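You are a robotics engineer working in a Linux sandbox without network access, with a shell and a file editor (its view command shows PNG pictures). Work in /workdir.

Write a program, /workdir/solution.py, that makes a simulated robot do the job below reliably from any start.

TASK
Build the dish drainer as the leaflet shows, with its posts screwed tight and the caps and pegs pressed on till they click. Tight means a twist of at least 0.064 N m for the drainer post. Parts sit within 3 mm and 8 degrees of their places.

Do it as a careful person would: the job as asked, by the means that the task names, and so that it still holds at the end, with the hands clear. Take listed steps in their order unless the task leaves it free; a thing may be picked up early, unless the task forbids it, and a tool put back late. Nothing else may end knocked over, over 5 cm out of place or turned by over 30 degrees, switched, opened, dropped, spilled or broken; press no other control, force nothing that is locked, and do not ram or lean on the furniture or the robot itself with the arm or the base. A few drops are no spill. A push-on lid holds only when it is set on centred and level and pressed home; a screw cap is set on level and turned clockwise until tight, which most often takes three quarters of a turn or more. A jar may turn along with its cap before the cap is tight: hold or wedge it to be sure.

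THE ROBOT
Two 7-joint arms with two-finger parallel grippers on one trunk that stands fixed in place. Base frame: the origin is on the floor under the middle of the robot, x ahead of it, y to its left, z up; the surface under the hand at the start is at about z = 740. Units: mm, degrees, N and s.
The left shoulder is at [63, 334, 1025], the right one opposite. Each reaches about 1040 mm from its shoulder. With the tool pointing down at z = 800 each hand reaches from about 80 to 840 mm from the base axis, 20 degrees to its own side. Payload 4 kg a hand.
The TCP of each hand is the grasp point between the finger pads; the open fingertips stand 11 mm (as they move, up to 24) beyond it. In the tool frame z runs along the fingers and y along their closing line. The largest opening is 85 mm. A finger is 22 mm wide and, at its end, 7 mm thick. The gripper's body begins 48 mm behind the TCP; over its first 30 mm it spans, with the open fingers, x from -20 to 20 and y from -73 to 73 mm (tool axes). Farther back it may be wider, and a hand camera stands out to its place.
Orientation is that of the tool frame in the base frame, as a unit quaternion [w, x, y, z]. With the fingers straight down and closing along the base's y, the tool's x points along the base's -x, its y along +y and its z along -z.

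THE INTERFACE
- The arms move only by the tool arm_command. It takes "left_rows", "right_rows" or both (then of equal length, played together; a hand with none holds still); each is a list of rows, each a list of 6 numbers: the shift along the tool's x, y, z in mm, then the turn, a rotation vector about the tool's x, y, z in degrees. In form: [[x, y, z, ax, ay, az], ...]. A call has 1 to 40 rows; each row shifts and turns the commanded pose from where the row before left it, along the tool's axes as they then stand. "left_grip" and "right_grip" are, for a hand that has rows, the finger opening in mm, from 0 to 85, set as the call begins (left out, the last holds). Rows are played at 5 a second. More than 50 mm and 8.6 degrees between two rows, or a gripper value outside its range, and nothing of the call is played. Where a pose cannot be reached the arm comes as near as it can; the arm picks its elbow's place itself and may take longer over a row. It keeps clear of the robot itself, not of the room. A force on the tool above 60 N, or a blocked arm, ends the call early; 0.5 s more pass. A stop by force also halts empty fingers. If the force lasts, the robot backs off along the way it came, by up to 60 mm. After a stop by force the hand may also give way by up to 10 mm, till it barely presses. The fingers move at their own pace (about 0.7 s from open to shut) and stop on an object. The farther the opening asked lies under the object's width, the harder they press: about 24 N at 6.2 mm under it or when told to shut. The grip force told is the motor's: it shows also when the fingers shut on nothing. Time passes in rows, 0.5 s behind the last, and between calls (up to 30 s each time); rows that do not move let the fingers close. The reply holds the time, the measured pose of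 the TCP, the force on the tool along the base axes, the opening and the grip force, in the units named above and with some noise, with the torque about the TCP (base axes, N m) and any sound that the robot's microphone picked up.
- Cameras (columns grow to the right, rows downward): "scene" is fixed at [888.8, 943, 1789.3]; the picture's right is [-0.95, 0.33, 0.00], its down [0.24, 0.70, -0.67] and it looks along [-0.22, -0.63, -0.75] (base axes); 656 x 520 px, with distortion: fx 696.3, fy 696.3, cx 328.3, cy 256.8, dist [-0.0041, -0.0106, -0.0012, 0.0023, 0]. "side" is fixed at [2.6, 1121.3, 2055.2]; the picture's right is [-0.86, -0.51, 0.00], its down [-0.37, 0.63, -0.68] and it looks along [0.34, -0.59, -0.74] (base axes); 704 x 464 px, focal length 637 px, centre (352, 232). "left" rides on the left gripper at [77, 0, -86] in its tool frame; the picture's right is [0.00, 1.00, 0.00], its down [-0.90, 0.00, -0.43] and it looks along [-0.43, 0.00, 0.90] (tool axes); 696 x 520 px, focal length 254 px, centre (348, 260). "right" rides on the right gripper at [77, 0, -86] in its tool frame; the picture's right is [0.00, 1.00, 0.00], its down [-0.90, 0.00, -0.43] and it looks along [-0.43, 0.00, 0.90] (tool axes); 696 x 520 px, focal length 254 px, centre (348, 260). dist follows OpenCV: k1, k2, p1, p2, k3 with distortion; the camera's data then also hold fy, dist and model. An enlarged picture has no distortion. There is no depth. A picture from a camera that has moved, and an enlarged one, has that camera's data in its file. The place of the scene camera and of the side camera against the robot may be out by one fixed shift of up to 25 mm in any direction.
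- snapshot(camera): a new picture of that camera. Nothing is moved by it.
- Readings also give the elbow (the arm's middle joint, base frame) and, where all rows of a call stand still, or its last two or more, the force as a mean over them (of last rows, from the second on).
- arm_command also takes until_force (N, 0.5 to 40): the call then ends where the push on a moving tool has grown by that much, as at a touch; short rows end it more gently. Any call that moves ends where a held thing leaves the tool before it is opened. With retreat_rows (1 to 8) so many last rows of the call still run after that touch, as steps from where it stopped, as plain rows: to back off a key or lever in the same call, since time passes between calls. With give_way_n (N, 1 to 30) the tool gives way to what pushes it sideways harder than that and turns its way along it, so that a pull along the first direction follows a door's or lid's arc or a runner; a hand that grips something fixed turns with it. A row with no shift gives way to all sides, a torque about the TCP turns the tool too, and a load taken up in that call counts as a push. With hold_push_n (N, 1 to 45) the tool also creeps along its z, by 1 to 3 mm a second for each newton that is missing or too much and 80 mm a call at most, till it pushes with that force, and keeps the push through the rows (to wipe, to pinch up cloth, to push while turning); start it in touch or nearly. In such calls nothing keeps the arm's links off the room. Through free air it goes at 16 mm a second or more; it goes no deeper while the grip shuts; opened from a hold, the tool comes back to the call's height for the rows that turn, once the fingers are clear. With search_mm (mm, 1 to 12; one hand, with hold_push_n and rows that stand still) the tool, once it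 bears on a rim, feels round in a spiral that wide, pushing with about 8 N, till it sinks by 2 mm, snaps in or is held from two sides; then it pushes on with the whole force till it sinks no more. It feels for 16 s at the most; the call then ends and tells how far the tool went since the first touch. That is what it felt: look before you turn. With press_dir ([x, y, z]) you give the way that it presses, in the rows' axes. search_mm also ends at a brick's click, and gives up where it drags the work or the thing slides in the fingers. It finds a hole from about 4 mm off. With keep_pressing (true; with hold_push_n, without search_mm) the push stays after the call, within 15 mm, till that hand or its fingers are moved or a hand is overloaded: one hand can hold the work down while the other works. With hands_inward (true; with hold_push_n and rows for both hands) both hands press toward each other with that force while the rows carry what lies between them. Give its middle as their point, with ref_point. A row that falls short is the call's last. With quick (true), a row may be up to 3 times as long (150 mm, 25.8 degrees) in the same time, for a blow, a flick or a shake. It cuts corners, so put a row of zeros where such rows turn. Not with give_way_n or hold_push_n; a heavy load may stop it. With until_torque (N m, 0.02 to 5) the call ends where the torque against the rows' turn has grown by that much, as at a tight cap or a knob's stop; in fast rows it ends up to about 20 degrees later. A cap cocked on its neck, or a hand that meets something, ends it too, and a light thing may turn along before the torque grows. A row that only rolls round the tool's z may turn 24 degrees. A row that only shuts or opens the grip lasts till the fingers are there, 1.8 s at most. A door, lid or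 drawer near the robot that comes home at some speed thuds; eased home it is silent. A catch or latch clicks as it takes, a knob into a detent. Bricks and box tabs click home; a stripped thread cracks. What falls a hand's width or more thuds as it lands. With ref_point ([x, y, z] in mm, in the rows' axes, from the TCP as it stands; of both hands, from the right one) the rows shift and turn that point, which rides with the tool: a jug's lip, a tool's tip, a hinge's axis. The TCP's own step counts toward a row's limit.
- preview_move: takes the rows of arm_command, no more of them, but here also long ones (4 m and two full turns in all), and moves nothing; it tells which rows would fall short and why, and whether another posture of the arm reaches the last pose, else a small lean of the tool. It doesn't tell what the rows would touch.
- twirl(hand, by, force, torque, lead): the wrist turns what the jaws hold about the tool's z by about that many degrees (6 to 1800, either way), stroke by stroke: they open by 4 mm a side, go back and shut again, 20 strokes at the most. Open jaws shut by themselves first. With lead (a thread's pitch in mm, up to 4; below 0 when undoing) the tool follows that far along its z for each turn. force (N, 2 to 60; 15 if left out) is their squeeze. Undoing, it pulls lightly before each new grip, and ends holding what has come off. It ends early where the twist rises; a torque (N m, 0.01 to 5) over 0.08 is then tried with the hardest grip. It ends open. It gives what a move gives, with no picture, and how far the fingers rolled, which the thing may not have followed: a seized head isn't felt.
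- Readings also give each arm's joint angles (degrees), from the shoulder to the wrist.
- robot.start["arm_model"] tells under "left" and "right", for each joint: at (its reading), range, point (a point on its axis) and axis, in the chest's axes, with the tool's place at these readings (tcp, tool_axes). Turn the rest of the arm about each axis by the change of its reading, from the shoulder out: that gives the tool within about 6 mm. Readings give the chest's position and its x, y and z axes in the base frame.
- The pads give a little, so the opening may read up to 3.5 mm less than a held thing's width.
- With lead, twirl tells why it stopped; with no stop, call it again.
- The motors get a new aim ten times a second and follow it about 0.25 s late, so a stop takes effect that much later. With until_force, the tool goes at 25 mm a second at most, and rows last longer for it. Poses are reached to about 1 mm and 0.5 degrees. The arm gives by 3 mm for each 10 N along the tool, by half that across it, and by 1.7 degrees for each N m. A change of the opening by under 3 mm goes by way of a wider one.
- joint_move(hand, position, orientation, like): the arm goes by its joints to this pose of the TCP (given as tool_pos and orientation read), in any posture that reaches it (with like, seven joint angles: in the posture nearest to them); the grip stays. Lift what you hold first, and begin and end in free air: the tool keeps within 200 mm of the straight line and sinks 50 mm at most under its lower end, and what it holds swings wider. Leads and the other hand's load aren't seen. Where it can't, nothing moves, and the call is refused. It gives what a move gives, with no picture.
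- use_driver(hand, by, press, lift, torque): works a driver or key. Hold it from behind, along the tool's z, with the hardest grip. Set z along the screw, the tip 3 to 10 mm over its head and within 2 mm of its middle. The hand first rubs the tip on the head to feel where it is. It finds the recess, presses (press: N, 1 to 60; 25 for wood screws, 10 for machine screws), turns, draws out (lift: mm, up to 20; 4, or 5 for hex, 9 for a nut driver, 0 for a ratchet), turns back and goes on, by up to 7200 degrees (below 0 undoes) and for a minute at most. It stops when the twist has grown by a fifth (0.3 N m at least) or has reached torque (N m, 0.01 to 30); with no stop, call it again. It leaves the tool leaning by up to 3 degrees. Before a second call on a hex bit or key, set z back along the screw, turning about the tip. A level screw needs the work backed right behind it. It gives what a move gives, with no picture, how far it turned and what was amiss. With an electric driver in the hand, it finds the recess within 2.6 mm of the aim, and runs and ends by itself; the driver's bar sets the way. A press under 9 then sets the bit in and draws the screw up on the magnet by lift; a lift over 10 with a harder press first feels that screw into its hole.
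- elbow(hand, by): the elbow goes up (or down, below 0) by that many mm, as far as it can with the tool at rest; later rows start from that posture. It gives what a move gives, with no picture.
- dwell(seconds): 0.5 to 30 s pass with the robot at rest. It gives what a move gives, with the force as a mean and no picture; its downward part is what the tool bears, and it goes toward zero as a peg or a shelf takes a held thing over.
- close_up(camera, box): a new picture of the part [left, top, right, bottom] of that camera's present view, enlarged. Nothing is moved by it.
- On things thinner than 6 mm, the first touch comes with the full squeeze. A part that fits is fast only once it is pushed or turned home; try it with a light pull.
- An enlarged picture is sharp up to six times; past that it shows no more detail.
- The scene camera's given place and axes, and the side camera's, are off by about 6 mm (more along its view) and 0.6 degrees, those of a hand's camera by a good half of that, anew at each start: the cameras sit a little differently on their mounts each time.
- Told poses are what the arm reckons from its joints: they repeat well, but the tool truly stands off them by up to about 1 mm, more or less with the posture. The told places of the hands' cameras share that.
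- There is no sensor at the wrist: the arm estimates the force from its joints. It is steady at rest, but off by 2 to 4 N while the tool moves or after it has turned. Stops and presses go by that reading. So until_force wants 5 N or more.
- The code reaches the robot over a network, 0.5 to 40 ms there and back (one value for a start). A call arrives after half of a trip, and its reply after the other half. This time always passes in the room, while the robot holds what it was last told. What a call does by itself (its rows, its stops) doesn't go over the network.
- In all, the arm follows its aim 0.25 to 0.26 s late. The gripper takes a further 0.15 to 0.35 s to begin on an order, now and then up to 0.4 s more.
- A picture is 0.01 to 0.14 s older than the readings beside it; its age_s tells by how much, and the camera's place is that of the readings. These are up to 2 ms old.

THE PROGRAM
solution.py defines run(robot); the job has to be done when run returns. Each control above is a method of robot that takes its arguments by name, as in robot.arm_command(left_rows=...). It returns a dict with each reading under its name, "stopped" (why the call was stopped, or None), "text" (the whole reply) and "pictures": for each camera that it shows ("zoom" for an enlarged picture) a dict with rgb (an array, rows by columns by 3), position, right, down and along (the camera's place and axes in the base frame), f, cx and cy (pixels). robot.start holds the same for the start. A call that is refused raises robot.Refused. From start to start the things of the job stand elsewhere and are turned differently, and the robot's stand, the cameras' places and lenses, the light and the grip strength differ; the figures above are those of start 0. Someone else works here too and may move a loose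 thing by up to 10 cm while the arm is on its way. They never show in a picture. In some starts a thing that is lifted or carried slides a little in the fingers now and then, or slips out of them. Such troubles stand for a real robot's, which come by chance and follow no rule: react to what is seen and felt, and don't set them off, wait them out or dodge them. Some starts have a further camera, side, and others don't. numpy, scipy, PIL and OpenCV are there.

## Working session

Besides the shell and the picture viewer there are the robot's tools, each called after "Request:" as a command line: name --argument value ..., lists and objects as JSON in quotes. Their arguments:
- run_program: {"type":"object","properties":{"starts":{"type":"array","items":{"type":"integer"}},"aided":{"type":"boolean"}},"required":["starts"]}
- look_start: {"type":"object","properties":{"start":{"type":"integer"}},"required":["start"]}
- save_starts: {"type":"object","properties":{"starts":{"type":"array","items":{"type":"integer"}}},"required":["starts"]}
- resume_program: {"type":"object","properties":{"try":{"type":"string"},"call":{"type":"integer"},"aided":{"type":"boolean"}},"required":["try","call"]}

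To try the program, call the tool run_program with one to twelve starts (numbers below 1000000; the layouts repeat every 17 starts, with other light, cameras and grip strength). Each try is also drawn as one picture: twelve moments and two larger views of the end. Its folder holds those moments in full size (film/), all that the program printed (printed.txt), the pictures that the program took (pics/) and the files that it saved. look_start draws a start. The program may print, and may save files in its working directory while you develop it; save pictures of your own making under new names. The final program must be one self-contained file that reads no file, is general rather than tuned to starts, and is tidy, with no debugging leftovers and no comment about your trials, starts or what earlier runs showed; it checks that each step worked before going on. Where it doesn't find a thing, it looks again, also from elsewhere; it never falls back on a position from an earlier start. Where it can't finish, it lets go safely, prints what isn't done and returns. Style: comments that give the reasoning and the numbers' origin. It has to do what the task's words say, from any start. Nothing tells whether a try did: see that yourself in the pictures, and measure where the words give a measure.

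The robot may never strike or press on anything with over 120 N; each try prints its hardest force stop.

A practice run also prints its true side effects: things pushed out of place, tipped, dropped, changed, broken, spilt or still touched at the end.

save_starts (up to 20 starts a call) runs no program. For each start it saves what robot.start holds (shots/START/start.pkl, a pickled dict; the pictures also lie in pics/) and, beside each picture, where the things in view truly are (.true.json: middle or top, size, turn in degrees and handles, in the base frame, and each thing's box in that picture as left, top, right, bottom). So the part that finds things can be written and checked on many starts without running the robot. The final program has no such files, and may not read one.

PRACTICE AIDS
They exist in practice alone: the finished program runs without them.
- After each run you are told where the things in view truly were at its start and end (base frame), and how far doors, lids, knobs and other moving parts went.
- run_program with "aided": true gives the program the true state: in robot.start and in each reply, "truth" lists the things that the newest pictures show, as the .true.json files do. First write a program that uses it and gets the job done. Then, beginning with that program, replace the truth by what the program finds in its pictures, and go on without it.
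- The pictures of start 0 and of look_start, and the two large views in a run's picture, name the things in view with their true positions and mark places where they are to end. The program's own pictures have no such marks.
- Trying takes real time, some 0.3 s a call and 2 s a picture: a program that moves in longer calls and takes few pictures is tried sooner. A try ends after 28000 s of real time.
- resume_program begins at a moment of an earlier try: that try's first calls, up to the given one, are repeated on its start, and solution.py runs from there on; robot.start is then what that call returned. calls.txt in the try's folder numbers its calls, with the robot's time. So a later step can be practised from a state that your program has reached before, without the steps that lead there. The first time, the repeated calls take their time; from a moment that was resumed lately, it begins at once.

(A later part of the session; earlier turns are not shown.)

```bash
cd /workdir && cat src/c_plan.py src/d_arms.py
```

```text
# ---------------------------------------------------------------------------- reach

# From the robot's arm model: shoulders, upper arm, forearm, and from the wrist to the TCP.
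SIDE, OTHER = {"left": 1, "right": -1}, {"left": "right", "right": "left"}
SHOULDER = {hand: np.array([60, 330 * SIDE[hand], 1025.0]) for hand in HANDS}
UPPER_ARM, FOREARM, WRIST = 420.8, 314.4, 309.5
LONGEST = UPPER_ARM + FOREARM - 13
DOWN = pose(turn=(0, 180, 0))
Posture = namedtuple("Posture", "reach twist bend roll")


def wrist_of(tools):
    return tools[..., :3, 3] - WRIST * tools[..., :3, 2]


def posture(hand, tools):
    """The wrist's distance from the shoulder, and joints 5, 6 and 7, with the elbow up."""
    arm = wrist_of(tools) - SHOULDER[hand]
    reach = norm(arm)
    corner = (FOREARM ** 2 + reach ** 2 - UPPER_ARM ** 2) / (2 * FOREARM * reach)
    slope = np.degrees(np.arccos(arm[..., 2] / reach) + np.arccos(np.clip(corner, -1, 1)))
    forearm = (spin(np.degrees(np.arctan2(arm[..., 1], arm[..., 0])))
               @ pose(turn=np.multiply.outer(slope, (0, 1, 0))))
    M = np.swapaxes(forearm[..., :3, :3], -1, -2) @ tools[..., :3, :3]
    return Posture(reach, np.degrees(np.arctan2(M[..., 1, 2], M[..., 0, 2])),
                   np.degrees(np.arccos(np.clip(M[..., 2, 2], -1, 1))),
                   SIDE[hand] * np.degrees(np.arctan2(-M[..., 2, 1], M[..., 2, 0])))


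def strain(hand, tools):
    """A cost for these poses, roughly in seconds. It is infinite where a joint nears its end,
    and where the hand lies so flat that the forearm comes down to the things on the table."""
    reach, twist, bend, roll = posture(hand, tools)
    able = ((reach > 300) & (reach < LONGEST) & (np.abs(twist) < 95) & (bend > 18) & (bend < 112)
            & (np.abs(roll) < 160) & (wrist_of(tools)[..., 0] > 150) & (lean_of(tools) > 123))
    cost = (np.maximum(reach - 690, 0) / 10 + np.maximum(np.abs(roll) - 90, 0) / 25
            + ((180 - lean_of(tools)) / 20) ** 2)
    return np.where(able, cost, np.inf)


def high_elbow(hand, tools):
    """Where the elbow is when it stands as high as it can."""
    arm = wrist_of(tools) - SHOULDER[hand]
    reach = norm(arm)[..., None]
    along = np.minimum((UPPER_ARM ** 2 - FOREARM ** 2 + reach ** 2) / (2 * reach), UPPER_ARM)
    across = UP - arm * arm[..., 2:] / reach ** 2
    return (SHOULDER[hand] + along * arm / reach
            + np.sqrt(UPPER_ARM ** 2 - along ** 2) * across / norm(across)[..., None])


def arm_gap(hand, tools, other_tool):
    """For each pose, the distance between the middle lines of the two hands and forearms."""
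    def line(side, poses):
        joints = poses[..., :3, 3], wrist_of(poses), high_elbow(side, poses)
        return np.stack([a + (b - a) * t for a, b in zip(joints, joints[1:])
                         for t in (0, 0.25, 0.5, 0.75)], -2)
    gaps = cdist(line(hand, tools).reshape(-1, 3), line(OTHER[hand], other_tool))
    return gaps.reshape(len(tools), -1).min(1)


def effort(hand, start, tools):
    """Roughly the seconds that the way from one pose to others takes."""
    return (norm(tools[..., :3, 3] - start[..., :3, 3]) / 300
            + np.abs(posture(hand, tools).roll - posture(hand, start).roll) / 70)


def tilt_and_yaw(tool):
    axis = np.cross(-UP, tool[:3, 2])
    tilt = axis / (norm(axis) + 1e-9) * (180 - lean_of(tool))
    return tilt, yaw_of(pose(turn=-tilt) @ tool @ DOWN)


def way_between(hand, start, goal, roll):
    """Poses from start to goal, turning the way round that keeps joint 7 in its range.

    The wrist goes in a straight line, so it stays in reach. `roll` is joint 7's reading.
    """
    (tilt, yaw), (end_tilt, end_yaw) = tilt_and_yaw(start), tilt_and_yaw(goal)
    ways = []
    for turn in wrapped(end_yaw - yaw) + np.array([0, 360, -360]):
        steps = max(norm(goal[:3, 3] - start[:3, 3]) / 20, abs(turn) / 6, norm(end_tilt - tilt) / 4)
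        t = np.linspace(0, 1, int(steps) + 2)[:, None]
        way = pose(turn=tilt + t * (end_tilt - tilt)) @ spin(yaw + t[:, 0] * turn) @ DOWN
        way[:, :3, 3] = (1 - t) * wrist_of(start) + t * wrist_of(goal) + WRIST * way[:, :3, 2]
        rolls = np.unwrap(posture(hand, way).roll, period=360)
        last = rolls[-1] + 360 * round((roll - rolls[0]) / 360)
        ways.append((max(abs(last), 170), len(ways), way))
    return min(ways)[2]


# ---------------------------------------------------------------------------- room

def surface_points(pieces, spacing):
    points = []
    for piece in pieces:
        for corners in piece[ConvexHull(piece).simplices]:
            n = int(norm(corners - np.roll(corners, 1, 0)).max() / spacing * 1.5) + 1
            shares = [(i, j, n - i - j) for i in range(n + 1) for j in range(n + 1 - i)]
            points.append(np.array(shares) / n @ corners)
    points = np.concatenate(pieces + points)
    return points[np.unique(np.rint(points / spacing), axis=0, return_index=True)[1]]


@functools.lru_cache(None)
def gripper_points(opening):
    fingers, body = gripper_pieces(opening)
    return surface_points(fingers, 4), surface_points(body + CAMERA_PIECES, 14)


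@functools.lru_cache(None)
def shape_points(shape):
    return surface_points(shape.solids, 5)


def draw_heights(heights, shape, T):
    """Raises the height map to the top of this thing, 1 mm wider all round."""
    for piece, faces in zip(shape.solids, shape.faces):
        world = moved(T, piece)
        (i0, i1), (j0, j1) = cell_of([world.min(0) - CELL, world.max(0) + CELL])
        x, y = np.meshgrid(np.arange(i0, i1 + 1), np.arange(j0, j1 + 1), indexing="ij")
        normals = faces[:, :3] @ T[:3, :3].T
        offsets = faces[:, 3] - normals @ T[:3, 3] - norm(normals[:, :2])
        upward = np.where(np.abs(normals[:, 2]) < 1e-4, 1e-4, normals[:, 2])
        levels = -((np.dstack([x, y]) * CELL + CORNER) @ normals[:, :2].T + offsets) / upward
        top = np.minimum(levels[..., upward > 0].min(2), world[:, 2].max())
        inside = top >= levels[..., upward < 0].max(2) - 0.5
        patch = heights[i0:i1 + 1, j0:j1 + 1]
        patch[inside] = np.maximum(patch, top)[inside]


def widened(image, margin):
    size = 2 * int(margin / CELL) + 1
    return cv2.dilate(image, cv2.getStructuringElement(cv2.MORPH_ELLIPSE, (size, size)))


def around(point, radius):
    area = np.zeros(GRID, np.uint8)
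    i, j = cell_of(point)
    return cv2.circle(area, (int(j), int(i)), int(radius / CELL), 1, -1)


class Terrain:
    """How high things stand on the table. All moves near things are vertical, so a pose
    that lies above this map can also be reached from above."""

    def __init__(self, ground, things):
        self.heights = ground.copy()
        for shape, T in things:
            draw_heights(self.heights, shape, T)
        self.maps = {0: self.heights}

    def clearance(self, poses, points, margin=0):
        """How far the points stay above all that stands within the margin of them."""
        if margin not in self.maps:
            self.maps[margin] = widened(self.heights, margin)
        world = moved(poses, points)
        return (world[..., 2] - self.maps[margin][cell_of(world)]).min(-1)

    def hand_clearance(self, tools, opening, margin=0):
        """The same for a hand; its body is known less well than its fingers and gets 8 mm more."""
        fingers, body = gripper_points(round(opening))
        return np.minimum(self.clearance(tools, fingers, margin),
                          self.clearance(tools, body, margin + 8) - 4)


def flight(hand, way, terrain, opening, load):
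    """The way, raised to one hill that keeps the hand and its load 18 mm above the terrain,
    and drawn in toward the shoulder where the height takes it out of reach."""
    way = way.copy()
    for _ in range(3):
        room = terrain.hand_clearance(way, opening, 14)
        if load is not None:
            room = np.minimum(room, terrain.clearance(way, load, 14))
        z = way[:, 2, 3] + np.maximum(18 - room, 0)
        way[:, 2, 3] = np.minimum(np.maximum.accumulate(z), np.maximum.accumulate(z[::-1])[::-1])
        arm = wrist_of(way) - SHOULDER[hand]
        level = np.sqrt(np.maximum((LONGEST + 3) ** 2 - arm[:, 2] ** 2, 300 ** 2))
        way[:, :2, 3] -= arm[:, :2] * np.maximum(1 - level / norm(arm[:, :2]), 0)[:, None]
    return way


# ---------------------------------------------------------------------------- grips

Grip = namedtuple("Grip", "tool width cost")
Move = namedtuple("Move", "cost hand grip gap pick goal")
ROUND, EITHER_WAY = np.arange(0, 360, 15.0), np.array([0, 180.0])
SLANTS = (0, 10, -10, 20, -20, 30, -30, 40, -40)
CROSSWISE = (35, -35, 45, -45, 55, -55, 70, -70, 90, -90, 135, -135)


def grip(point, width, depth, slant=0, offset=0, facing=0, cost=0):
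    """The tool's pose on a part. The fingertips go `depth` beyond the point, which lies
    `offset` from the pads' middle; the tool slants about its closing line."""
    tool = (pose(point) @ spin(facing) @ pose(turn=(0, slant, 0)) @ DOWN
            @ pose((-offset, 0, depth - finger_reach(width))))
    return Grip(tool, width, cost)


def corner_grips(points, width, depths, facings=(0,)):
    """Grips for a part that lies on its side, where only a corner of the pads has room."""
    return [grip(point, width, depth, slant, offset, facing, 8 - depth / 2 + abs(offset) / 4)
            for point in points for depth in depths for slant in CROSSWISE
            for offset in (0, -3, 3, -6, 6) for facing in facings]


def gap_grips(length, depths):
    """Grips from end to end, or aslant of that, which get a short lying part out of a gap."""
    lying = pose((0, 0, length / 2), (0, 90, 0))
    return [Grip(lying @ spin(90 + skew) @ grip((0, 0, 0), length, depth).tool, length,
                 12 - depth / 2 + abs(skew) / 5)
            for depth in depths for skew in (0, 22, -22, 45, -45, 68, -68)]


def corner_drop(slant):
    """How much lower than its middle a slanted fingertip reaches."""
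    return 11 * abs(np.sin(np.radians(slant)))


# For each kind: its grips, and the turns about its z that leave it the same.
GRIPS = {
    HOOP: ([grip((0, 0, 78.5), 6, 14, slant) for slant in SLANTS]
           + corner_grips([(45, 0, 45)], 6, (2, -1), (90, -90)), EITHER_WAY),
    POST: ([grip((0, 0, 102), 14, 15, slant) for slant in SLANTS]
           + corner_grips([(0, 0, 80)], 14, (5.5, 2)), ROUND),
    SHELF: ([grip((62.5, 0, 22), 3, 15.5 - corner_drop(slant), slant, 0, facing)
             for slant in SLANTS[:7] for facing in (90, -90)], EITHER_WAY),
    CAP: ([grip((0, 0, 10), 19, depth - corner_drop(slant), slant, cost=7 - depth)
           for slant in SLANTS for depth in (7, 4)]
          + corner_grips([(0, 0, 10), (0, 0, 13)], 19, (7, 5, 3)) + gap_grips(21.5, (7, 4)), ROUND),
    PEG: ([grip((0, 0, 48), 12, 15, slant) for slant in SLANTS]
          + corner_grips([(0, 0, 38)], 12, (5.5, 2)), ROUND),
    CUP: ([grip((0, 0, 76), 54, 9 - corner_drop(slant) / 2, slant) for slant in SLANTS]
          + [grip((0, 0, 48), 52, 12, slant, cost=4) for slant in CROSSWISE], ROUND),
}
# How much wider than the part the fingers open to take it (where room is short, less), and to
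# let it go.
TAKE_GAPS, LEAVE_GAP = (20, 8), 14


def upright_frame(shape, T):
    """For a round part, the same pose with its y axis level: the fingers close along it."""
    if len(GRIPS[shape][1]) == 2:
        return T
    return T @ spin(np.degrees(np.arctan2(T[2, 1], T[2, 0])))


def pose_costs(hand, tools, width, gap, rise, terrain, floor):
    """The cost of holding a part at these poses and of rising from there; infinite if it can't.

    `floor` is the least room that the fingertips need under them."""
    cost = np.full(len(tools), np.inf)
    level = np.abs(tools[:, 2, 1]) < 0.3
    if level.any():
        cost[level] = (strain(hand, tools[level]) + strain(hand, raised(tools[level], rise))) / 2
    for opening in (min(width + gap, 85), width):
        able = np.isfinite(cost)
        if able.any():
            room = terrain.hand_clearance(tools[able], opening)
            snug = terrain.hand_clearance(tools[able], opening, 4) < floor
            cost[able] += np.where(room < floor, np.inf, 2.0 * snug)
    return cost


def plan_place(hand, tool, shape, held, width, goals, terrain, seated):
    """The best pose of the tool that brings a held part to one of the goals, or None."""
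    places = np.concatenate([goal @ spin(GRIPS[shape][1]) for goal in goals]) @ inverse(held)
    costs = place_costs(hand, places, width, terrain, seated) + 3 * effort(hand, tool, places)
    return places[costs.argmin()] if np.isfinite(costs.min()) else None


def place_costs(hand, places, width, terrain, seated):
    """A seated part may be let go before it is home, so its fingers may lack some room."""
    return pose_costs(hand, places, width, LEAVE_GAP, 40, terrain, -3 if seated else 0.5)


def plan_move(shape, start, goals, terrain, tools, seated):
    """The cheapest hand and grip that take a part from its pose to one of the goals, or None.

    `tools` are the hands' present poses."""
    grips, turns = GRIPS[shape]
    starts = upright_frame(shape, start) @ spin(turns)
    ends = np.concatenate([goal @ spin(turns) for goal in goals])
    best = None
    for gap, hand, each in itertools.product(TAKE_GAPS, HANDS, grips):
        extra = each.cost + (TAKE_GAPS[0] - gap) / 4
        if best and extra > best.cost:
            continue
        picks, places = starts @ each.tool, ends @ each.tool
        pick_costs = pose_costs(hand, picks, each.width, gap, 70, terrain, 0.9)
        if np.isinf(pick_costs).all():
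            continue
        costs = ((pick_costs + effort(hand, tools[hand], picks))[:, None]
                 + place_costs(hand, places, each.width, terrain, seated)
                 + effort(hand, picks[:, None], places) + extra)
        i, j = np.unravel_index(costs.argmin(), costs.shape)
        if costs[i, j] < (best.cost if best else np.inf):
            best = Move(costs[i, j], hand, each, gap, picks[i], goals[j // len(turns)])
    return best


def plan_stroke(post, terrain, first_hand):
    """The hand, and its poses 10 degrees apart, for the best clockwise stroke on a post.

    Where no hand reaches the post from straight above, a slanted one goes round like a crank."""
    best = (0, None, None)
    for hand, each in itertools.product(HANDS, GRIPS[POST][0][:len(SLANTS)]):
        tools = post @ spin(-10.0 * np.arange(36)) @ each.tool
        costs = strain(hand, tools)
        able = np.isfinite(costs) & (terrain.hand_clearance(tools, 14 + LEAVE_GAP, 6) > 5)
        slant = 180 - lean_of(tools[0])
        for first, count in itertools.product(range(36), range(5, 24)):
            steps = (first + np.arange(count)) % 36
            if able[steps].all() and np.abs(np.diff(posture(hand, tools[steps]).roll)).max() < 40:
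                worth = (count * (3 if slant < 3 else 1) * (1.2 if hand == first_hand else 1)
                         / (1 + 0.1 * costs[steps].max()))
                if worth > best[0]:
                    best = (worth, hand, tools[steps])
    return best[1:]


def viewpoints(hand, target, distance):
    """Tool poses that show the target clear of the fingers, and their lines of sight."""
    tilts = pose(turn=[(0, 0, 0), (0, 18, 0), (0, -18, 0), (18, 0, 0), (-18, 0, 0),
                       (0, 36, 0), (0, -36, 0), (36, 0, 0), (-36, 0, 0)])
    rays = np.array([(-x, y, 1) for x in (0, 0.35, 0.75) for y in (0, -0.35, 0.35)
                     if x < 0.7 or y == 0])
    tools = (spin(ROUND)[:, None] @ DOWN @ tilts).reshape(-1, 4, 4)
    sights = moved(tools, rays / norm(rays)[:, None])
    places = target - distance * sights - moved(tools, [CAMERA[:3, 3]])
    tools = (pose(places) @ tools[:, None]).reshape(-1, 4, 4)
    able = np.isfinite(strain(hand, tools))
    return tools[able], sights.reshape(-1, 3)[able]


# ---------------------------------------------------------------------------- arms

class Setback(Exception):
    """A step went wrong; looking again and trying anew may mend it."""


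# Paces, as mm and degrees to a row. A plain row may have 50 and 8.6, a quick one three times that.
BRISK, STEADY, GENTLE, CREEP = (80, 16), (40, 8), (12, 4), (2.5, 1)
STILL = [[0.0] * 6]
# The arm's force reading is off by up to 4 N while it moves; a touch is twice that.
TOUCH = 8
# Each hand's camera stands out 100 mm from its middle line.
ARM_GAP = 215


def rows_through(poses, pace):
    """Rows that lead through these poses at an even pace."""
    distances, angles = apart(poses[:-1], poses[1:])
    clock = np.r_[0, np.cumsum(np.maximum(distances / pace[0], angles / pace[1]) + 1e-6)]
    ticks = np.linspace(0, clock[-1], int(clock[-1]) + 2)
    stops = pose(np.stack([np.interp(ticks, clock, poses[:, k, 3]) for k in range(3)], 1))
    stops[:, :3, :3] = Slerp(clock, Rotation.from_matrix(poses[:, :3, :3]))(ticks).as_matrix()
    steps = inverse(stops[:-1]) @ stops[1:]
    return np.c_[steps[:, :3, 3], turn_of(steps)].tolist()


class Arms:
    """The robot's controls, in terms of poses."""

    def __init__(self, robot):
        self.robot, self.now = robot, robot.start
        self.lenses = {hand: Lens() for hand in HANDS}
        self.clicks = 0

    def call(self, name, **arguments):
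        """Works a control, and returns why it stopped early, if it did."""
        try:
            self.now = getattr(self.robot, name)(**arguments)
        except self.robot.Refused as refusal:
            raise Setback(f"{name} was refused: {refusal}") from refusal
        self.clicks += "click" in self.now["text"]
        return self.now["stopped"]

    def tool(self, hand):
        w, x, y, z = self.now[hand + "_orientation"]
        return pose(self.now[hand + "_tool_pos"],
                    Rotation.from_quat([x, y, z, w]).as_rotvec(degrees=True))

    def opening(self, hand):
        return self.now[hand + "_gripper_width"]

    def play(self, hand, rows, opening=None, **options):
        if opening is not None:
            options[hand + "_grip"] = float(np.clip(opening, 0, 85))
        for first in range(0, len(rows), 40):
            stopped = self.call("arm_command", **{hand + "_rows": rows[first:first + 40]}, **options)
            if stopped:
                return stopped
        return None

    def follow(self, hand, poses, pace, opening=None, rest=0):
        """Goes through these poses in free air, and then stands still for `rest` rows."""
        rows = rows_through(np.array([self.tool(hand), *poses]), pace) + STILL * rest
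        stopped = self.play(hand, rows, opening, quick=pace == BRISK)
        if stopped:
            raise Setback(f"the {hand} hand {stopped}")

    def settle(self, hand, goal, within=0.7):
        """Goes straight to a pose nearby, and makes up for what the joints' friction leaves."""
        for _ in range(3):
            distance, angle = apart(self.tool(hand), goal)
            if distance < within and angle < within:
                return
            self.follow(hand, [goal], GENTLE, rest=1)

    def lower(self, hand, depth, pace=CREEP):
        """Goes straight down until it touches something; tells whether it did."""
        tool = self.tool(hand)
        rows = rows_through(np.array([tool, raised(tool, -depth)]), pace)
        return bool(self.play(hand, rows, until_force=TOUCH))

    def press(self, hand, force, seconds, **options):
        """Presses straight down with this force."""
        down = (self.tool(hand)[:3, :3].T @ -UP).tolist()
        self.play(hand, STILL * round(5 * seconds), hold_push_n=force, press_dir=down, **options)

    def set_fingers(self, hand, opening):
        self.play(hand, STILL, opening)

    def mind_elbow(self, hand):
        """Rolls swing the elbow outward, where a wall may be; this puts it up again."""
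        elbow, high = np.array(self.now[hand + "_elbow"]), high_elbow(hand, self.tool(hand))
        if SIDE[hand] * elbow[1] > 460 and SIDE[hand] * (elbow[1] - high[1]) > 90:
            self.call("elbow", hand=hand, by=300)

    def travel(self, hand, goal, terrain, opening=None, load=None):
        """Goes straight up, across above the terrain, and straight down to the goal.

        `load` holds the points of what the hand carries, in the tool frame."""
        pace = BRISK if load is None else STEADY
        for _ in range(3):
            way = way_between(hand, self.tool(hand), goal, self.now[hand + "_joint angles"][6])
            for width in {round(self.opening(hand)), round(opening or self.opening(hand))}:
                way = flight(hand, way, terrain, width, load)
            if way[:, 2, 3].max() > 1200:
                raise Setback(f"there is no clear way for the {hand} hand")
            if apart(self.tool(hand), way[0])[0] > 3:
                self.follow(hand, way[:1], STEADY)
            # The elbow swings by half the roll, so it is minded after each 70 degrees.
            legs = int(np.ptp(np.unwrap(posture(hand, way).roll, period=360)) / 70) + 1
            for leg in np.array_split(way, legs):
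                self.follow(hand, leg, pace, opening)
                self.mind_elbow(hand)
            distance, angle = apart(self.tool(hand), way[-1])
            if distance < 10 and angle < 3:
                self.follow(hand, [way[-1], goal], STEADY, rest=2)
                return
            self.call("elbow", hand=hand, by=300)
        raise Setback(f"the {hand} hand does not reach its goal")

    def look(self, hand, points=None):
        """A picture of this hand's camera, enlarged to these points if any are given."""
        eye = self.tool(hand) @ CAMERA
        if points is None:
            picture = self.robot.snapshot(camera=hand)["pictures"][hand]
        else:
            local = moved(inverse(eye), points)
            uv = PICTURE / 2 + FOCAL * local[:, :2] / np.maximum(local[:, 2:], 20)
            low, high = np.clip([uv.min(0) - 12, uv.max(0) + 12], 0, PICTURE)
            size = PICTURE * np.clip(((high - low) / PICTURE).max(), 0.2, 1)
            corner = np.clip((low + high - size) / 2, 0, PICTURE - size)
            box = [int(edge) for edge in (*corner, *(corner + size))]
            picture = self.robot.close_up(camera=hand, box=box)["pictures"]["zoom"]
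        # The picture tells its axes more finely than the quaternion does.
        axes = np.c_[picture["right"], picture["down"], picture["along"]]
        eye[:3, :3] = Rotation.from_matrix(axes).as_matrix()
        return View(picture, self.lenses[hand], eye, self.opening(hand))
```

```bash
cd /workdir && cat src/e_bench.py src/f_job.py
```

```text
# ---------------------------------------------------------------------------- the bench

BOARD = TABLE + 8
# The cup, the tallest thing that stands loose, ends 94 mm above the table. Ways keep above that
# everywhere, as such a thing may have been moved since it was last seen.
CRUISE = TABLE + 95
# A post on its board ends 136 mm above the table, the leaflet 262 mm.
ABOVE_PARTS, ABOVE_ALL = TABLE + 145, TABLE + 255
# Where the left hand looks first (x, y, yaw); the right one does the same, mirrored.
SURVEY = ((430, 475, 90), (540, 285, 90), (430, 125, 270))
SHELF_SEAT = pose((89, 0, 127.5))
COUNTS = {POST: 4, HOOP: 5, SHELF: 1, CUP: 1, CAP: 4, PEG: 2}


class Part:
    def __init__(self, shape, T):
        self.shape, self.pose = shape, T

    @property
    def centre(self):
        return self.shape.centre(self.pose)


def hulls(mask, least):
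    """The points of each patch of a mask that has at least so many cells."""
    solid = cv2.morphologyEx(mask.astype(np.uint8), cv2.MORPH_OPEN, np.ones((5, 5)))
    patches = cv2.findContours(solid, cv2.RETR_EXTERNAL, cv2.CHAIN_APPROX_SIMPLE)[0]
    return [patch for patch in patches if cv2.contourArea(patch) > least]


def filled(outlines):
    mask = np.zeros(GRID, np.uint8)
    for points in outlines:
        cv2.fillConvexPoly(mask, cv2.convexHull(points), 1)
    return mask


def box_around(point, radius):
    return point + radius * np.r_[np.eye(3), -np.eye(3)]


class Bench:
    """What is known of the table and the things on it, and the looking that finds it out."""

    def __init__(self, arms):
        self.arms = arms
        self.table = around((480, 0), 900)
        self.ground = np.full(GRID, ABOVE_ALL, np.float32)
        self.base = self.leaflet = None
        self.loose = []     # parts
        self.fitted = []    # (shape, pose on the base)
        self.busy = None    # the hand that holds something

    # -- the room

    def things(self, without=None):
        things = [(part.shape, part.pose) for part in self.loose if part is not without]
        if self.base is not None:
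            things += [(BASE, self.base)] + [(shape, self.base @ T) for shape, T in self.fitted]
        if self.leaflet is not None:
            things.append((LEAFLET, self.leaflet))
        return things

    def terrain(self, without=None, floor=0):
        return Terrain(np.maximum(self.ground, floor), self.things(without))

    def screens(self, part=None):
        """The pieces of other things that may hide this part or be taken for it."""
        def beneath(shape, T):
            return shape is BASE or (shape is SHELF and part is not None and part.centre[2] > T[2, 3])
        return [piece for shape, T in self.things(part) if not beneath(shape, T)
                for piece in shape.pieces(T)]

    def gap_on_way(self, hand, goal):
        way = way_between(hand, self.arms.tool(hand), goal, self.arms.now[hand + "_joint angles"][6])
        return arm_gap(hand, way, self.arms.tool(OTHER[hand]))

    def move(self, hand, goal, opening=None, load=None, without=None):
        """Takes a hand to a pose, after getting the other one out of the way."""
        if self.busy != OTHER[hand] and self.gap_on_way(hand, goal).min() < ARM_GAP:
            self.park(OTHER[hand])
        self.arms.travel(hand, goal, self.terrain(without, CRUISE), opening, load)

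    def park(self, hand):
        rest = pose((350, 450 * SIDE[hand], 1020)) @ spin(180) @ DOWN
        self.arms.travel(hand, rest, self.terrain(floor=CRUISE))

    # -- looking

    def viewpoint(self, hands, target, distance, dislike, without=None):
        """The hand and pose that see the target at the least cost."""
        heights, cruise = self.terrain(without).heights, self.terrain(floor=CRUISE)
        options = []
        for hand in hands:
            tools, sights = viewpoints(hand, target, distance)
            rays = target - sights[:, None] * np.arange(25.0, distance, 3)[:, None]
            hidden = (rays[..., 2] < heights[cell_of(rays)]).any(1)
            costs = (effort(hand, self.arms.tool(hand), tools) + 0.3 * strain(hand, tools)
                     + 6 * hidden + dislike(hand, tools, sights))
            options += [(cost, hand, tool) for cost, tool in zip(costs, tools)]
        for _, hand, tool in sorted(options, key=lambda option: option[0]):
            if cruise.hand_clearance(tool, 85, 14) > 18:
                gaps = self.gap_on_way(hand, tool)
                if self.busy != OTHER[hand] or gaps.min() >= min(ARM_GAP, gaps[0]):
                    return hand, tool
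        raise Setback("there is no place to look from")

    def views_of(self, target, radius, count, distance, without=None, hands=HANDS, rolled=False):
        """Pictures of a spot: first a steep one, then others from directions unlike those so far."""
        views = []

        def dislike(hand, tools, sights):
            cost = 0 if views else angle_between(sights, -UP) / 8
            for view in views:
                cost += np.maximum(40 - angle_between(sights, target - view.eye[:3, 3]), 0) / 6
                if rolled:
                    cost += np.maximum(80 - apart(tools @ CAMERA, view.eye)[1], 0) / 12
            return cost

        for _ in range(count):
            hand, tool = self.viewpoint(hands, target, distance, dislike, without)
            self.move(hand, tool, 85)
            views.append(self.arms.look(hand, box_around(target, radius)))
            hands = (hand,)
        return views

    def overview(self):
        views = []
        for hand in HANDS:
            for x, y, yaw in SURVEY:
                self.move(hand, pose((x, y * SIDE[hand], 1030)) @ spin(yaw * SIDE[hand]) @ DOWN, 85)
                views.append(self.arms.look(hand))
        return views

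    def second_overview(self):
        """Pictures of the table from other places than the first overview's."""
        views = []
        for hand in HANDS:
            for x, y in ((620, 90), (650, 430), (370, 480), (350, 180)):
                target = np.array([x, y * SIDE[hand], TABLE])
                views += self.views_of(target, 500, 1, 390, hands=(hand,))
        return views

    # -- the first survey

    def survey(self):
        """Finds the base, the cameras' errors, the table, the leaflet and the parts."""
        views = self.overview()
        if not self.find_empty_base(views):
            views += self.second_overview()
            if not self.find_empty_base(views):
                raise Setback("the base was not found")
        self.calibrate(views)
        self.map_table(views)
        self.ground[:] = ABOVE_PARTS
        holes = moved(self.base, HOLES).mean(0)
        closer = [view for hand in HANDS
                  for view in self.views_of(holes, 110, 3, 285, hands=(hand,), rolled=True)]
        views += self.second_overview()
        self.calibrate(views + closer)
        self.map_table(views)
        for shape, count in COUNTS.items():
            found = find(shape, views, self.table, (TABLE, BOARD), self.screens(), count,
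                         shape.rests[:1])
            self.loose += [Part(shape, each.pose) for each in found]
        self.map_racks()

    def find_empty_base(self, views):
        # The holes look the same from both ends; the tray's outline tells which end is which.
        middle = np.mean(HOLES, 0) * (1, 1, 0)
        ends = np.eye(4), pose(middle) @ spin(180) @ pose(-middle)
        fits = [fit(BASE, guess @ end, [view], (4, 4, 2, 0.3, 0.3, 2)) for view in views
                for guess in candidates(BASE, Evidence([view], "dark"), BASE.rests, [TABLE],
                                        self.table, 2) for end in ends]
        # A base that is off by one hole agrees to 0.64 at most.
        fits = [each for each in fits if each.agreement > 0.72 and each.count > 60]
        if fits:
            self.base = max(fits, key=merit).pose
        return bool(fits)

    def calibrate(self, views):
        fits = [(view, fit(BASE, self.base, [view], (4, 4, 3, 0.3, 0.3, 1))) for view in views]
        sightings = [(view, each.pose) for view, each in fits
                     if each.agreement > 0.72 and each.count > 60]
        if not sightings:
            raise Setback("the base is no longer where it was")
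        self.base = calibrate(sightings)

    def map_table(self, views):
        patches = hulls(Evidence(views, "table").at(TABLE) > 0.5, 2000)
        if not patches:
            raise Setback("the table was not found")
        self.table = widened(filled([np.concatenate(patches)]), 12)
        boards = filled(hulls(Evidence(views, "board").at(BOARD) * self.table > 0.5, 500))
        self.ground = np.where(widened(boards, 2), BOARD, TABLE).astype(np.float32)
        lattice = np.zeros_like(self.table)
        lattice[::5, ::5] = self.table[::5, ::5]
        guesses = candidates(LEAFLET, Evidence(views, "plain"), LEAFLET.rests, [TABLE], lattice, 1)
        if not guesses:
            raise Setback("the leaflet was not found")
        self.leaflet = fit(LEAFLET, guesses[0], views, (6, 6, 2, 0.2, 2, 1.5)).pose

    def map_racks(self):
        """The hoops stand in two rails 14 mm high, and the posts on pins."""
        racks = {HOOP: [block((x - 10, x + 10), (-26, 26), (0, 15)) for x in (-45, 45)],
                 POST: [turned((5, 0), (5, 11))]}
        for part in self.loose:
            if part.shape in racks:
                rack = Shape("rack", "plain", racks[part.shape])
                draw_heights(self.ground, rack, rack.set_down(levelled(part.pose), BOARD))

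    # -- loose parts

    def examine(self, part):
        """Looks closely at a part from two sides; tells whether it is still there."""
        shape, known = part.shape, self.screens(part)
        size = norm(shape.vertices - shape.middle).max()
        views = self.views_of(part.centre, size + 8, 2, 215 + size / 2, part)
        fits = [fit(shape, part.pose, views, (3, 3, 3, 3, 3, 3), known=known)]
        if shape is CAP:
            # From afar a cap looks the same whether it stands or lies, and whichever way.
            middle = pose(shape.centre(fits[0].pose))
            for rest, period in shape.rests:
                for yaw in range(0, period + 1, 30)[:12]:
                    guess = middle @ spin(yaw) @ pose(-shape.centre(rest)) @ rest
                    fits.append(fit(shape, guess, views, (1.5, 1.5, 1.5, 3, 3, 10), known=known))
        best = max(fits, key=lambda each: each.agreement)
        if best.agreement < 0.6 or best.count < 20:
            return False
        part.pose = best.pose
        if shape is not SHELF and lean_of(part.pose) < 3:
            part.pose = pose(part.centre) @ spin(yaw_of(part.pose)) @ pose(-shape.middle)
        bottom = moved(part.pose, shape.vertices)[:, 2].min()
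        for support in (TABLE, BOARD):
            if shape is not SHELF and abs(bottom - support) < 2:
                part.pose = shape.set_down(part.pose, support)
        return True

    def seek(self, shape, near=None):
        """Looks for one more loose part of a kind, first around a place, then everywhere."""
        looks = [self.overview, self.second_overview]
        if near is not None:
            looks.insert(0, lambda: self.views_of(np.r_[near[:2], TABLE], 170, 3, 330))
        for look in looks:
            found = find(shape, look(), self.table, (TABLE, BOARD), self.screens(), 2)
            for each in found:
                part = Part(shape, each.pose)
                self.loose.append(part)
                if self.examine(part):
                    return part
                self.loose.remove(part)
        return None

    # -- the drainer

    def marker(self):
        """The shape by which the drainer is known at this stage, and its pose on the base."""
        if any(shape is SHELF for shape, _ in self.fitted):
            return SHELF, SHELF_SEAT
        marks = [(colour, moved(T, piece)) for shape, T in self.fitted for colour, piece in shape.marks]
        empty = 2 * sum(shape is HOOP for shape, _ in self.fitted)
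        return Shape("drainer", "dark", [TRAY], marks=BASE.marks[empty:] + marks), np.eye(4)

    def base_in(self, view, load):
        """The base's pose as this view shows it, or None."""
        shape, seat = self.marker()
        known = load + [piece for part in self.loose for piece in part.shape.pieces(part.pose)]
        if shape is SHELF:
            known += [piece for other, T in self.fitted if other in (CAP, PEG, CUP)
                      for piece in other.pieces(self.base @ T)]
        for spread in (2, 7):
            found = fit(shape, self.base @ seat, [view], (spread, spread, 0.7, 0.1, 0.1, spread / 3),
                        known=known)
            if found.agreement > 0.6 and found.count > 25:
                return found.pose @ inverse(seat)
        return None

    def post_watcher(self, hand, target):
        """Sets the other hand where it sees the target from the side, across the working hand's
        fingers but 35 degrees off, so that hoops in a row do not cover each other."""
        closing = self.arms.tool(hand)[:3, 1] * (1, 1, 0)

        def dislike(_, tools, sights):
            aside = angle_between(sights * (1, 1, 0), closing)
            return (np.abs(np.minimum(aside, 180 - aside) - 35) / 12
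                    + np.maximum(55 - angle_between(sights, -UP), 0) / 5)

        watcher, tool = self.viewpoint((OTHER[hand],), target, 370, dislike,
                                       min(self.loose, key=lambda part: norm(part.centre - target)))
        self.move(watcher, tool, 85)

    def close_views(self, hand, part):
        """Pictures of a part over the drainer, from both hands. They renew the base's pose."""
        corners, load = moved(part.pose, part.shape.vertices), part.shape.pieces(part.pose)
        wide, near = self.arms.look(hand), self.arms.look(hand, corners)
        shape, seat = self.marker()
        side = self.arms.look(OTHER[hand], np.r_[corners, moved(self.base @ seat, shape.vertices * 0.9)])
        side.hand_pieces += wide.hand_pieces
        own, other = self.base_in(wide, load), self.base_in(side, load)
        if own is None and other is None:
            raise Setback("the drainer is not where it was")
        self.base = other if own is None else own
        if other is not None:
            # The arms' errors differ by a millimetre or so; the base ties them together.
            side.told = self.base @ inverse(other) @ side.told
        return [near, side]


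# ---------------------------------------------------------------------------- the job

# seats: poses on the base; entry: how far above its seat a part first meets the drainer;
# force: what pushes it home
Step = namedtuple("Step", "shape seats entry force")
STEPS = (
    Step(HOOP, [pose((x, 0, 12)) @ spin(90) for x, _, _ in HOLES[::2]], 15.3, 12),
    Step(POST, [pose((x, y, 17.5)) for x, y, _ in STUDS], 9, 8),
    Step(SHELF, [SHELF_SEAT], 18, 5),
    Step(CAP, [SHELF_SEAT @ pose((x, y, 4)) for x in (49, -49) for y in (-88, 88)], 14, 30),
    Step(PEG, [SHELF_SEAT @ pose((0, y, 4)) for y in (-63, 63)], 10, 30),
    Step(CUP, [SHELF_SEAT @ pose((0, 0, -57))], 61, 5),
)
TRIES = 4


class Job:
    """Takes the parts to their seats."""

    def __init__(self, robot):
        self.arms = Arms(robot)
        self.bench = Bench(self.arms)
        # While a part is held: the part, its pose in the tool frame, and its width.
        self.part = self.held = self.width = None

    @property
    def hand(self):
        return self.bench.busy

    @property
    def tool(self):
        return self.arms.tool(self.hand)

    def height_over(self, goal):
        return (self.tool @ self.held)[2, 3] - goal[2, 3]

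    # -- choosing

    def choose(self, shape, goal):
        """The loose part of this kind that is nearest to the goal, freshly looked at."""
        parts = [part for part in self.bench.loose if part.shape is shape]
        near = None
        if parts:
            part = min(parts, key=lambda each: norm(each.centre - goal[:3, 3]))
            if self.bench.examine(part):
                return part
            self.bench.loose.remove(part)
            near = part.centre
        part = self.bench.seek(shape, near)
        if part is None:
            raise Setback(f"no {shape.name} was found")
        return part

    def free_spots(self, part):
        """Places on the bare table with room all round, those between the arms first."""
        bench = self.bench
        taken = (bench.terrain(part).heights > TABLE) | (bench.table == 0)
        room = CELL * cv2.distanceTransform(1 - taken.astype(np.uint8), cv2.DIST_L2, 5)
        spots = CORNER + CELL * np.moveaxis(np.indices(GRID), 0, -1)
        size = norm(part.shape.vertices - part.shape.middle).max()
        costs = np.where(room > size + 12, norm(spots - (450, 0)) - 4 * np.minimum(room - size, 55), np.inf)
        for _ in range(6):
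            if np.isfinite(costs.min()):
                spot = spots.reshape(-1, 2)[costs.argmin()]
                costs[around(spot, 130) > 0] = np.inf
                yield [pose((*spot, TABLE)) @ spin(yaw) @ pose(-part.shape.centre(rest) * (1, 1, 0)) @ rest
                       for rest, period in part.shape.rests[part.shape is HOOP:2]
                       for yaw in range(0, max(period, 1), 60)]

    def plan(self, part, goal):
        """A move to the goal, or else to a spot on the table from which there is one."""
        terrain, tools = self.bench.terrain(part), {hand: self.arms.tool(hand) for hand in HANDS}
        move = plan_move(part.shape, part.pose, [goal], terrain, tools, True)
        if move:
            return move
        for rests in self.free_spots(part):
            for rest in rests:
                move = plan_move(part.shape, part.pose, [rest], terrain, tools, False)
                if move and plan_move(part.shape, rest, [goal], terrain, tools, True):
                    return move
        raise Setback(f"no grip takes the {part.shape.name} to its place")

    # -- taking and carrying

    def take(self, part, move):
        arms, bench, hand, shape = self.arms, self.bench, move.hand, part.shape
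        held, width = inverse(move.pick) @ part.pose, move.grip.width
        opening = min(width + move.gap, 85)
        tips = moved(move.pick, gripper_points(round(opening))[0])[:, 2].min()
        rise = moved(part.pose, shape.vertices)[:, 2].max() + 15 - tips
        bench.move(hand, raised(move.pick, rise), opening)

        # A last look, in case the part has been moved while the hand was on its way.
        view = arms.look(hand, moved(part.pose, shape.vertices))
        found = fit(shape, part.pose, [view], (1.5, 1.5, 0.3, 0.3, 0.3, 1), known=bench.screens(part))
        if found.agreement < 0.45 or apart(found.pose, part.pose)[0] > 4:
            raise Setback(f"the {shape.name} is not where it was")
        part.pose = found.pose
        pick = part.pose @ inverse(held)
        arms.settle(hand, raised(pick, rise), 1)
        arms.lower(hand, rise, (5, 1))
        if arms.tool(hand)[2, 3] - pick[2, 3] > 4:
            raise Setback(f"the fingers met something above the {shape.name}")

        # The fingers centre the part along their closing line, and only along that.
        held = inverse(arms.tool(hand)) @ part.pose
        held[1, 3] -= (inverse(arms.tool(hand)) @ pick)[1, 3]
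        arms.set_fingers(hand, 0)
        bench.busy, self.part, self.held, self.width = hand, part, held, width
        self.check_hold()
        arms.follow(hand, [raised(self.tool, 24)], (6, 2))
        self.check_hold()

    def check_hold(self):
        """The pads give by up to 3.5 mm; empty fingers read under 1 mm."""
        self.part.pose = self.tool @ self.held
        if not max(self.width - 4.5, 0.8) < self.arms.opening(self.hand) < self.width + 3:
            raise Setback(f"the {self.part.shape.name} is not in the fingers")

    def place_for(self, goals, seated):
        place = plan_place(self.hand, self.tool, self.part.shape, self.held, self.width, goals,
                           self.bench.terrain(self.part), seated)
        if place is None:
            raise Setback(f"held like this, the {self.part.shape.name} does not get to its place")
        return place

    def carry(self, goal):
        if apart(self.tool, goal)[0] < 45 and apart(self.tool, goal)[1] < 20:
            self.arms.settle(self.hand, goal)
        else:
            load = moved(self.held, shape_points(self.part.shape))
            self.bench.move(self.hand, goal, load=load, without=self.part)
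        self.check_hold()

    def look_at_held(self):
        """Measures how the part sits in the fingers, and where the drainer is."""
        part = self.part
        self.check_hold()
        views, known = self.bench.close_views(self.hand, part), self.bench.screens(part)
        found = fit(part.shape, part.pose, views, (2, 0.5, 1.5, 1.5, 2.5, 1), self.tool, known)
        if found.agreement < 0.75:
            # It has slid: down, or round the line between the pads.
            pads = self.tool @ pose((0, 0, finger_reach(self.width) - 12))
            guesses = [raised(pads @ pose(turn=(0, swing, 0)) @ inverse(pads) @ part.pose, -drop)
                       for swing in (0, 12, -12, 30, -30) for drop in (0, 8)]
            found = max([found] + [fit(part.shape, guess, views, (4, 0.8, 4, 3, 6, 2), self.tool, known)
                                   for guess in guesses], key=lambda each: each.agreement)
        if found.agreement < 0.45:
            raise Setback(f"the {part.shape.name} is not seen in the fingers")
        part.pose, self.held = found.pose, inverse(self.tool) @ found.pose

    def let_go(self):
        hand = self.hand
        self.part.pose = self.tool @ self.held
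        self.arms.set_fingers(hand, self.width + LEAVE_GAP)
        self.bench.busy = self.part = None
        return hand

    def put_down(self, goals):
        place = self.place_for(goals, False)
        self.carry(raised(place, 20))
        self.arms.lower(self.hand, 21)
        hand = self.let_go()
        self.arms.follow(hand, [raised(self.arms.tool(hand), 40)], GENTLE)

    # -- fitting

    def miss(self, seat, T):
        """How far a part at this pose is from its seat: sideways, upward, and in its lean."""
        offset = inverse(self.bench.base @ seat) @ T
        return norm(offset[:2, 3]), offset[2, 3], lean_of(offset)

    def insert(self, step, seat):
        """Brings the held part over its seat, lowers it until it has entered, and presses."""
        bench, arms = self.bench, self.arms
        self.carry(raised(self.place_for([bench.base @ seat], True), step.entry + 25))
        bench.post_watcher(self.hand, step.shape.centre(raised(bench.base @ seat, step.entry)))
        for _ in range(5):
            self.look_at_held()
            aside, _, lean = self.miss(seat, self.part.pose)
            goal = bench.base @ seat
            self.carry(raised(self.place_for([goal], True), step.entry + 6))
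            if aside > 5 or lean > 3:
                continue
            arms.lower(self.hand, self.height_over(goal) + 1)
            searched = self.height_over(goal) > step.entry - 3.5
            if searched:
                arms.press(self.hand, 8, 2, search_mm=4)
            if self.height_over(goal) < step.entry - 3.5:
                arms.press(self.hand, step.force, 2)
                if searched:
                    self.look_at_held()
                self.check_hold()
                aside, above, lean = self.miss(seat, self.part.pose)
                print("IN", step.shape.name, np.round((aside, above, lean), 1), searched, arms.clicks)
                if aside < 4 and above < step.entry - 3.5 and lean < 6:
                    return
            arms.follow(self.hand, [raised(self.tool, step.entry + 8 - self.height_over(goal))],
                        GENTLE, rest=2)
        raise Setback(f"the {step.shape.name} does not enter its seat")

    def press_home(self, hand, part, seat):
        """Presses a part that sits on its pin with the shut fingertips."""
        bench, arms = self.bench, self.arms
        top, terrain = part.shape.vertices[:, 2].max(), bench.terrain(part)
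        for slant, side in itertools.product(SLANTS, (hand, OTHER[hand])):
            touch = inverse(grip((0, 0, top), 0, 0, slant).tool)
            place = plan_place(side, arms.tool(side), part.shape, touch, 0, [bench.base @ seat],
                               terrain, True)
            if place is not None:
                bench.move(side, raised(place, 22), 0)
                arms.settle(side, raised(place, 18))
                arms.lower(side, 20)
                arms.press(side, 42, 2)
                print("PRESSED", (arms.tool(side) @ touch)[2, 3] - (bench.base @ seat)[2, 3], arms.clicks)
                arms.follow(side, [raised(place, 45)], GENTLE, 40, rest=2)
                return side
        raise Setback(f"no hand can press on the {part.shape.name}")

    def screw(self, hand, post):
        """Turns a post that sits on its stud clockwise until it is tight."""
        arms, bench = self.arms, self.bench
        hand, stroke = plan_stroke(post.pose, bench.terrain(post), hand)
        if hand is None:
            raise Setback("no hand can turn the post")
        upright = lean_of(stroke[0]) > 177
        angle = 10 * (len(stroke) - 1)
        bench.move(hand, raised(stroke[0], 50), 14 + LEAVE_GAP)
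        arms.follow(hand, [stroke[0]], GENTLE)
        turns = raised(stroke, -np.arange(len(stroke)) * 10 / 360)
        for count in range(-(-1250 // angle)):
            if count:
                arms.follow(hand, stroke[::-1], BRISK if upright else STEADY, rest=1)
            arms.settle(hand, stroke[0], 1.2)
            arms.set_fingers(hand, 0)
            if not 9.5 < arms.opening(hand) < 17:
                raise Setback("the post is not in the fingers")
            offset = arms.tool(hand) @ inverse(stroke[0])
            arms.follow(hand, offset @ turns, BRISK if upright else STEADY)
            arms.set_fingers(hand, 14 + LEAVE_GAP)
        if upright:
            arms.follow(hand, stroke[:len(stroke) // 3:-1], BRISK, rest=1)
            arms.settle(hand, stroke[len(stroke) // 3 + 1], 1)
            arms.call("twirl", hand=hand, by=720, force=20, torque=0.085, lead=1)
        return hand

    def install(self, step, seat):
        """One try at filling a seat; tells whether it is filled."""
        bench, arms, shape = self.bench, self.arms, step.shape
        part = self.choose(shape, bench.base @ seat)
        goal = bench.base @ seat
        move = self.plan(part, goal)
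        self.take(part, move)
        if move.goal is not goal:
            self.put_down([move.goal])
            return False
        clicks = arms.clicks
        self.insert(step, seat)
        hand = self.let_go()
        if shape is POST:
            part.pose = pose((*part.pose[:2, 3], TABLE + seat[2, 3]))
            hand = self.screw(hand, part)
        arms.follow(hand, [raised(arms.tool(hand), 45)], GENTLE, rest=1)
        if shape in (CAP, PEG) and arms.clicks == clicks:
            hand = self.press_home(hand, part, seat)
        part.pose = bench.base @ seat
        views = bench.close_views(hand, part)
        found = fit(shape, bench.base @ seat, views, (2, 2, 3, 2, 2, 2), known=bench.screens(part))
        print("SEATED", shape.name, found.agreement.round(2), np.round(self.miss(seat, found.pose), 1))
        bench.loose.remove(part)
        bench.fitted.append((shape, seat))
        return True

    def recover(self):
        """Ends a failed try with empty hands."""
        if self.hand is None:
            return
        try:
            self.check_hold()
            self.put_down([rest for rests in self.free_spots(self.part) for rest in rests])
        except Setback as setback:
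            print(f"Setback: {setback}.")
            if self.hand is not None:
                part = self.part
                self.let_go()
                part.pose = part.shape.set_down(part.pose, self.bench.ground[cell_of(part.centre)])

    def build(self):
        if self.bench.base is None:
            self.bench.survey()
        for step in STEPS:
            for seat in step.seats[sum(shape is step.shape for shape, _ in self.bench.fitted):]:
                for _ in range(TRIES):
                    try:
                        if self.install(step, seat):
                            break
                    except Setback as setback:
                        print(f"Setback: {setback}.")
                        self.recover()
                else:
                    print("GAVE UP", step.shape.name)
                    return
        for hand in HANDS:
            self.bench.park(hand)


def run(robot):
    Job(robot).build()
```

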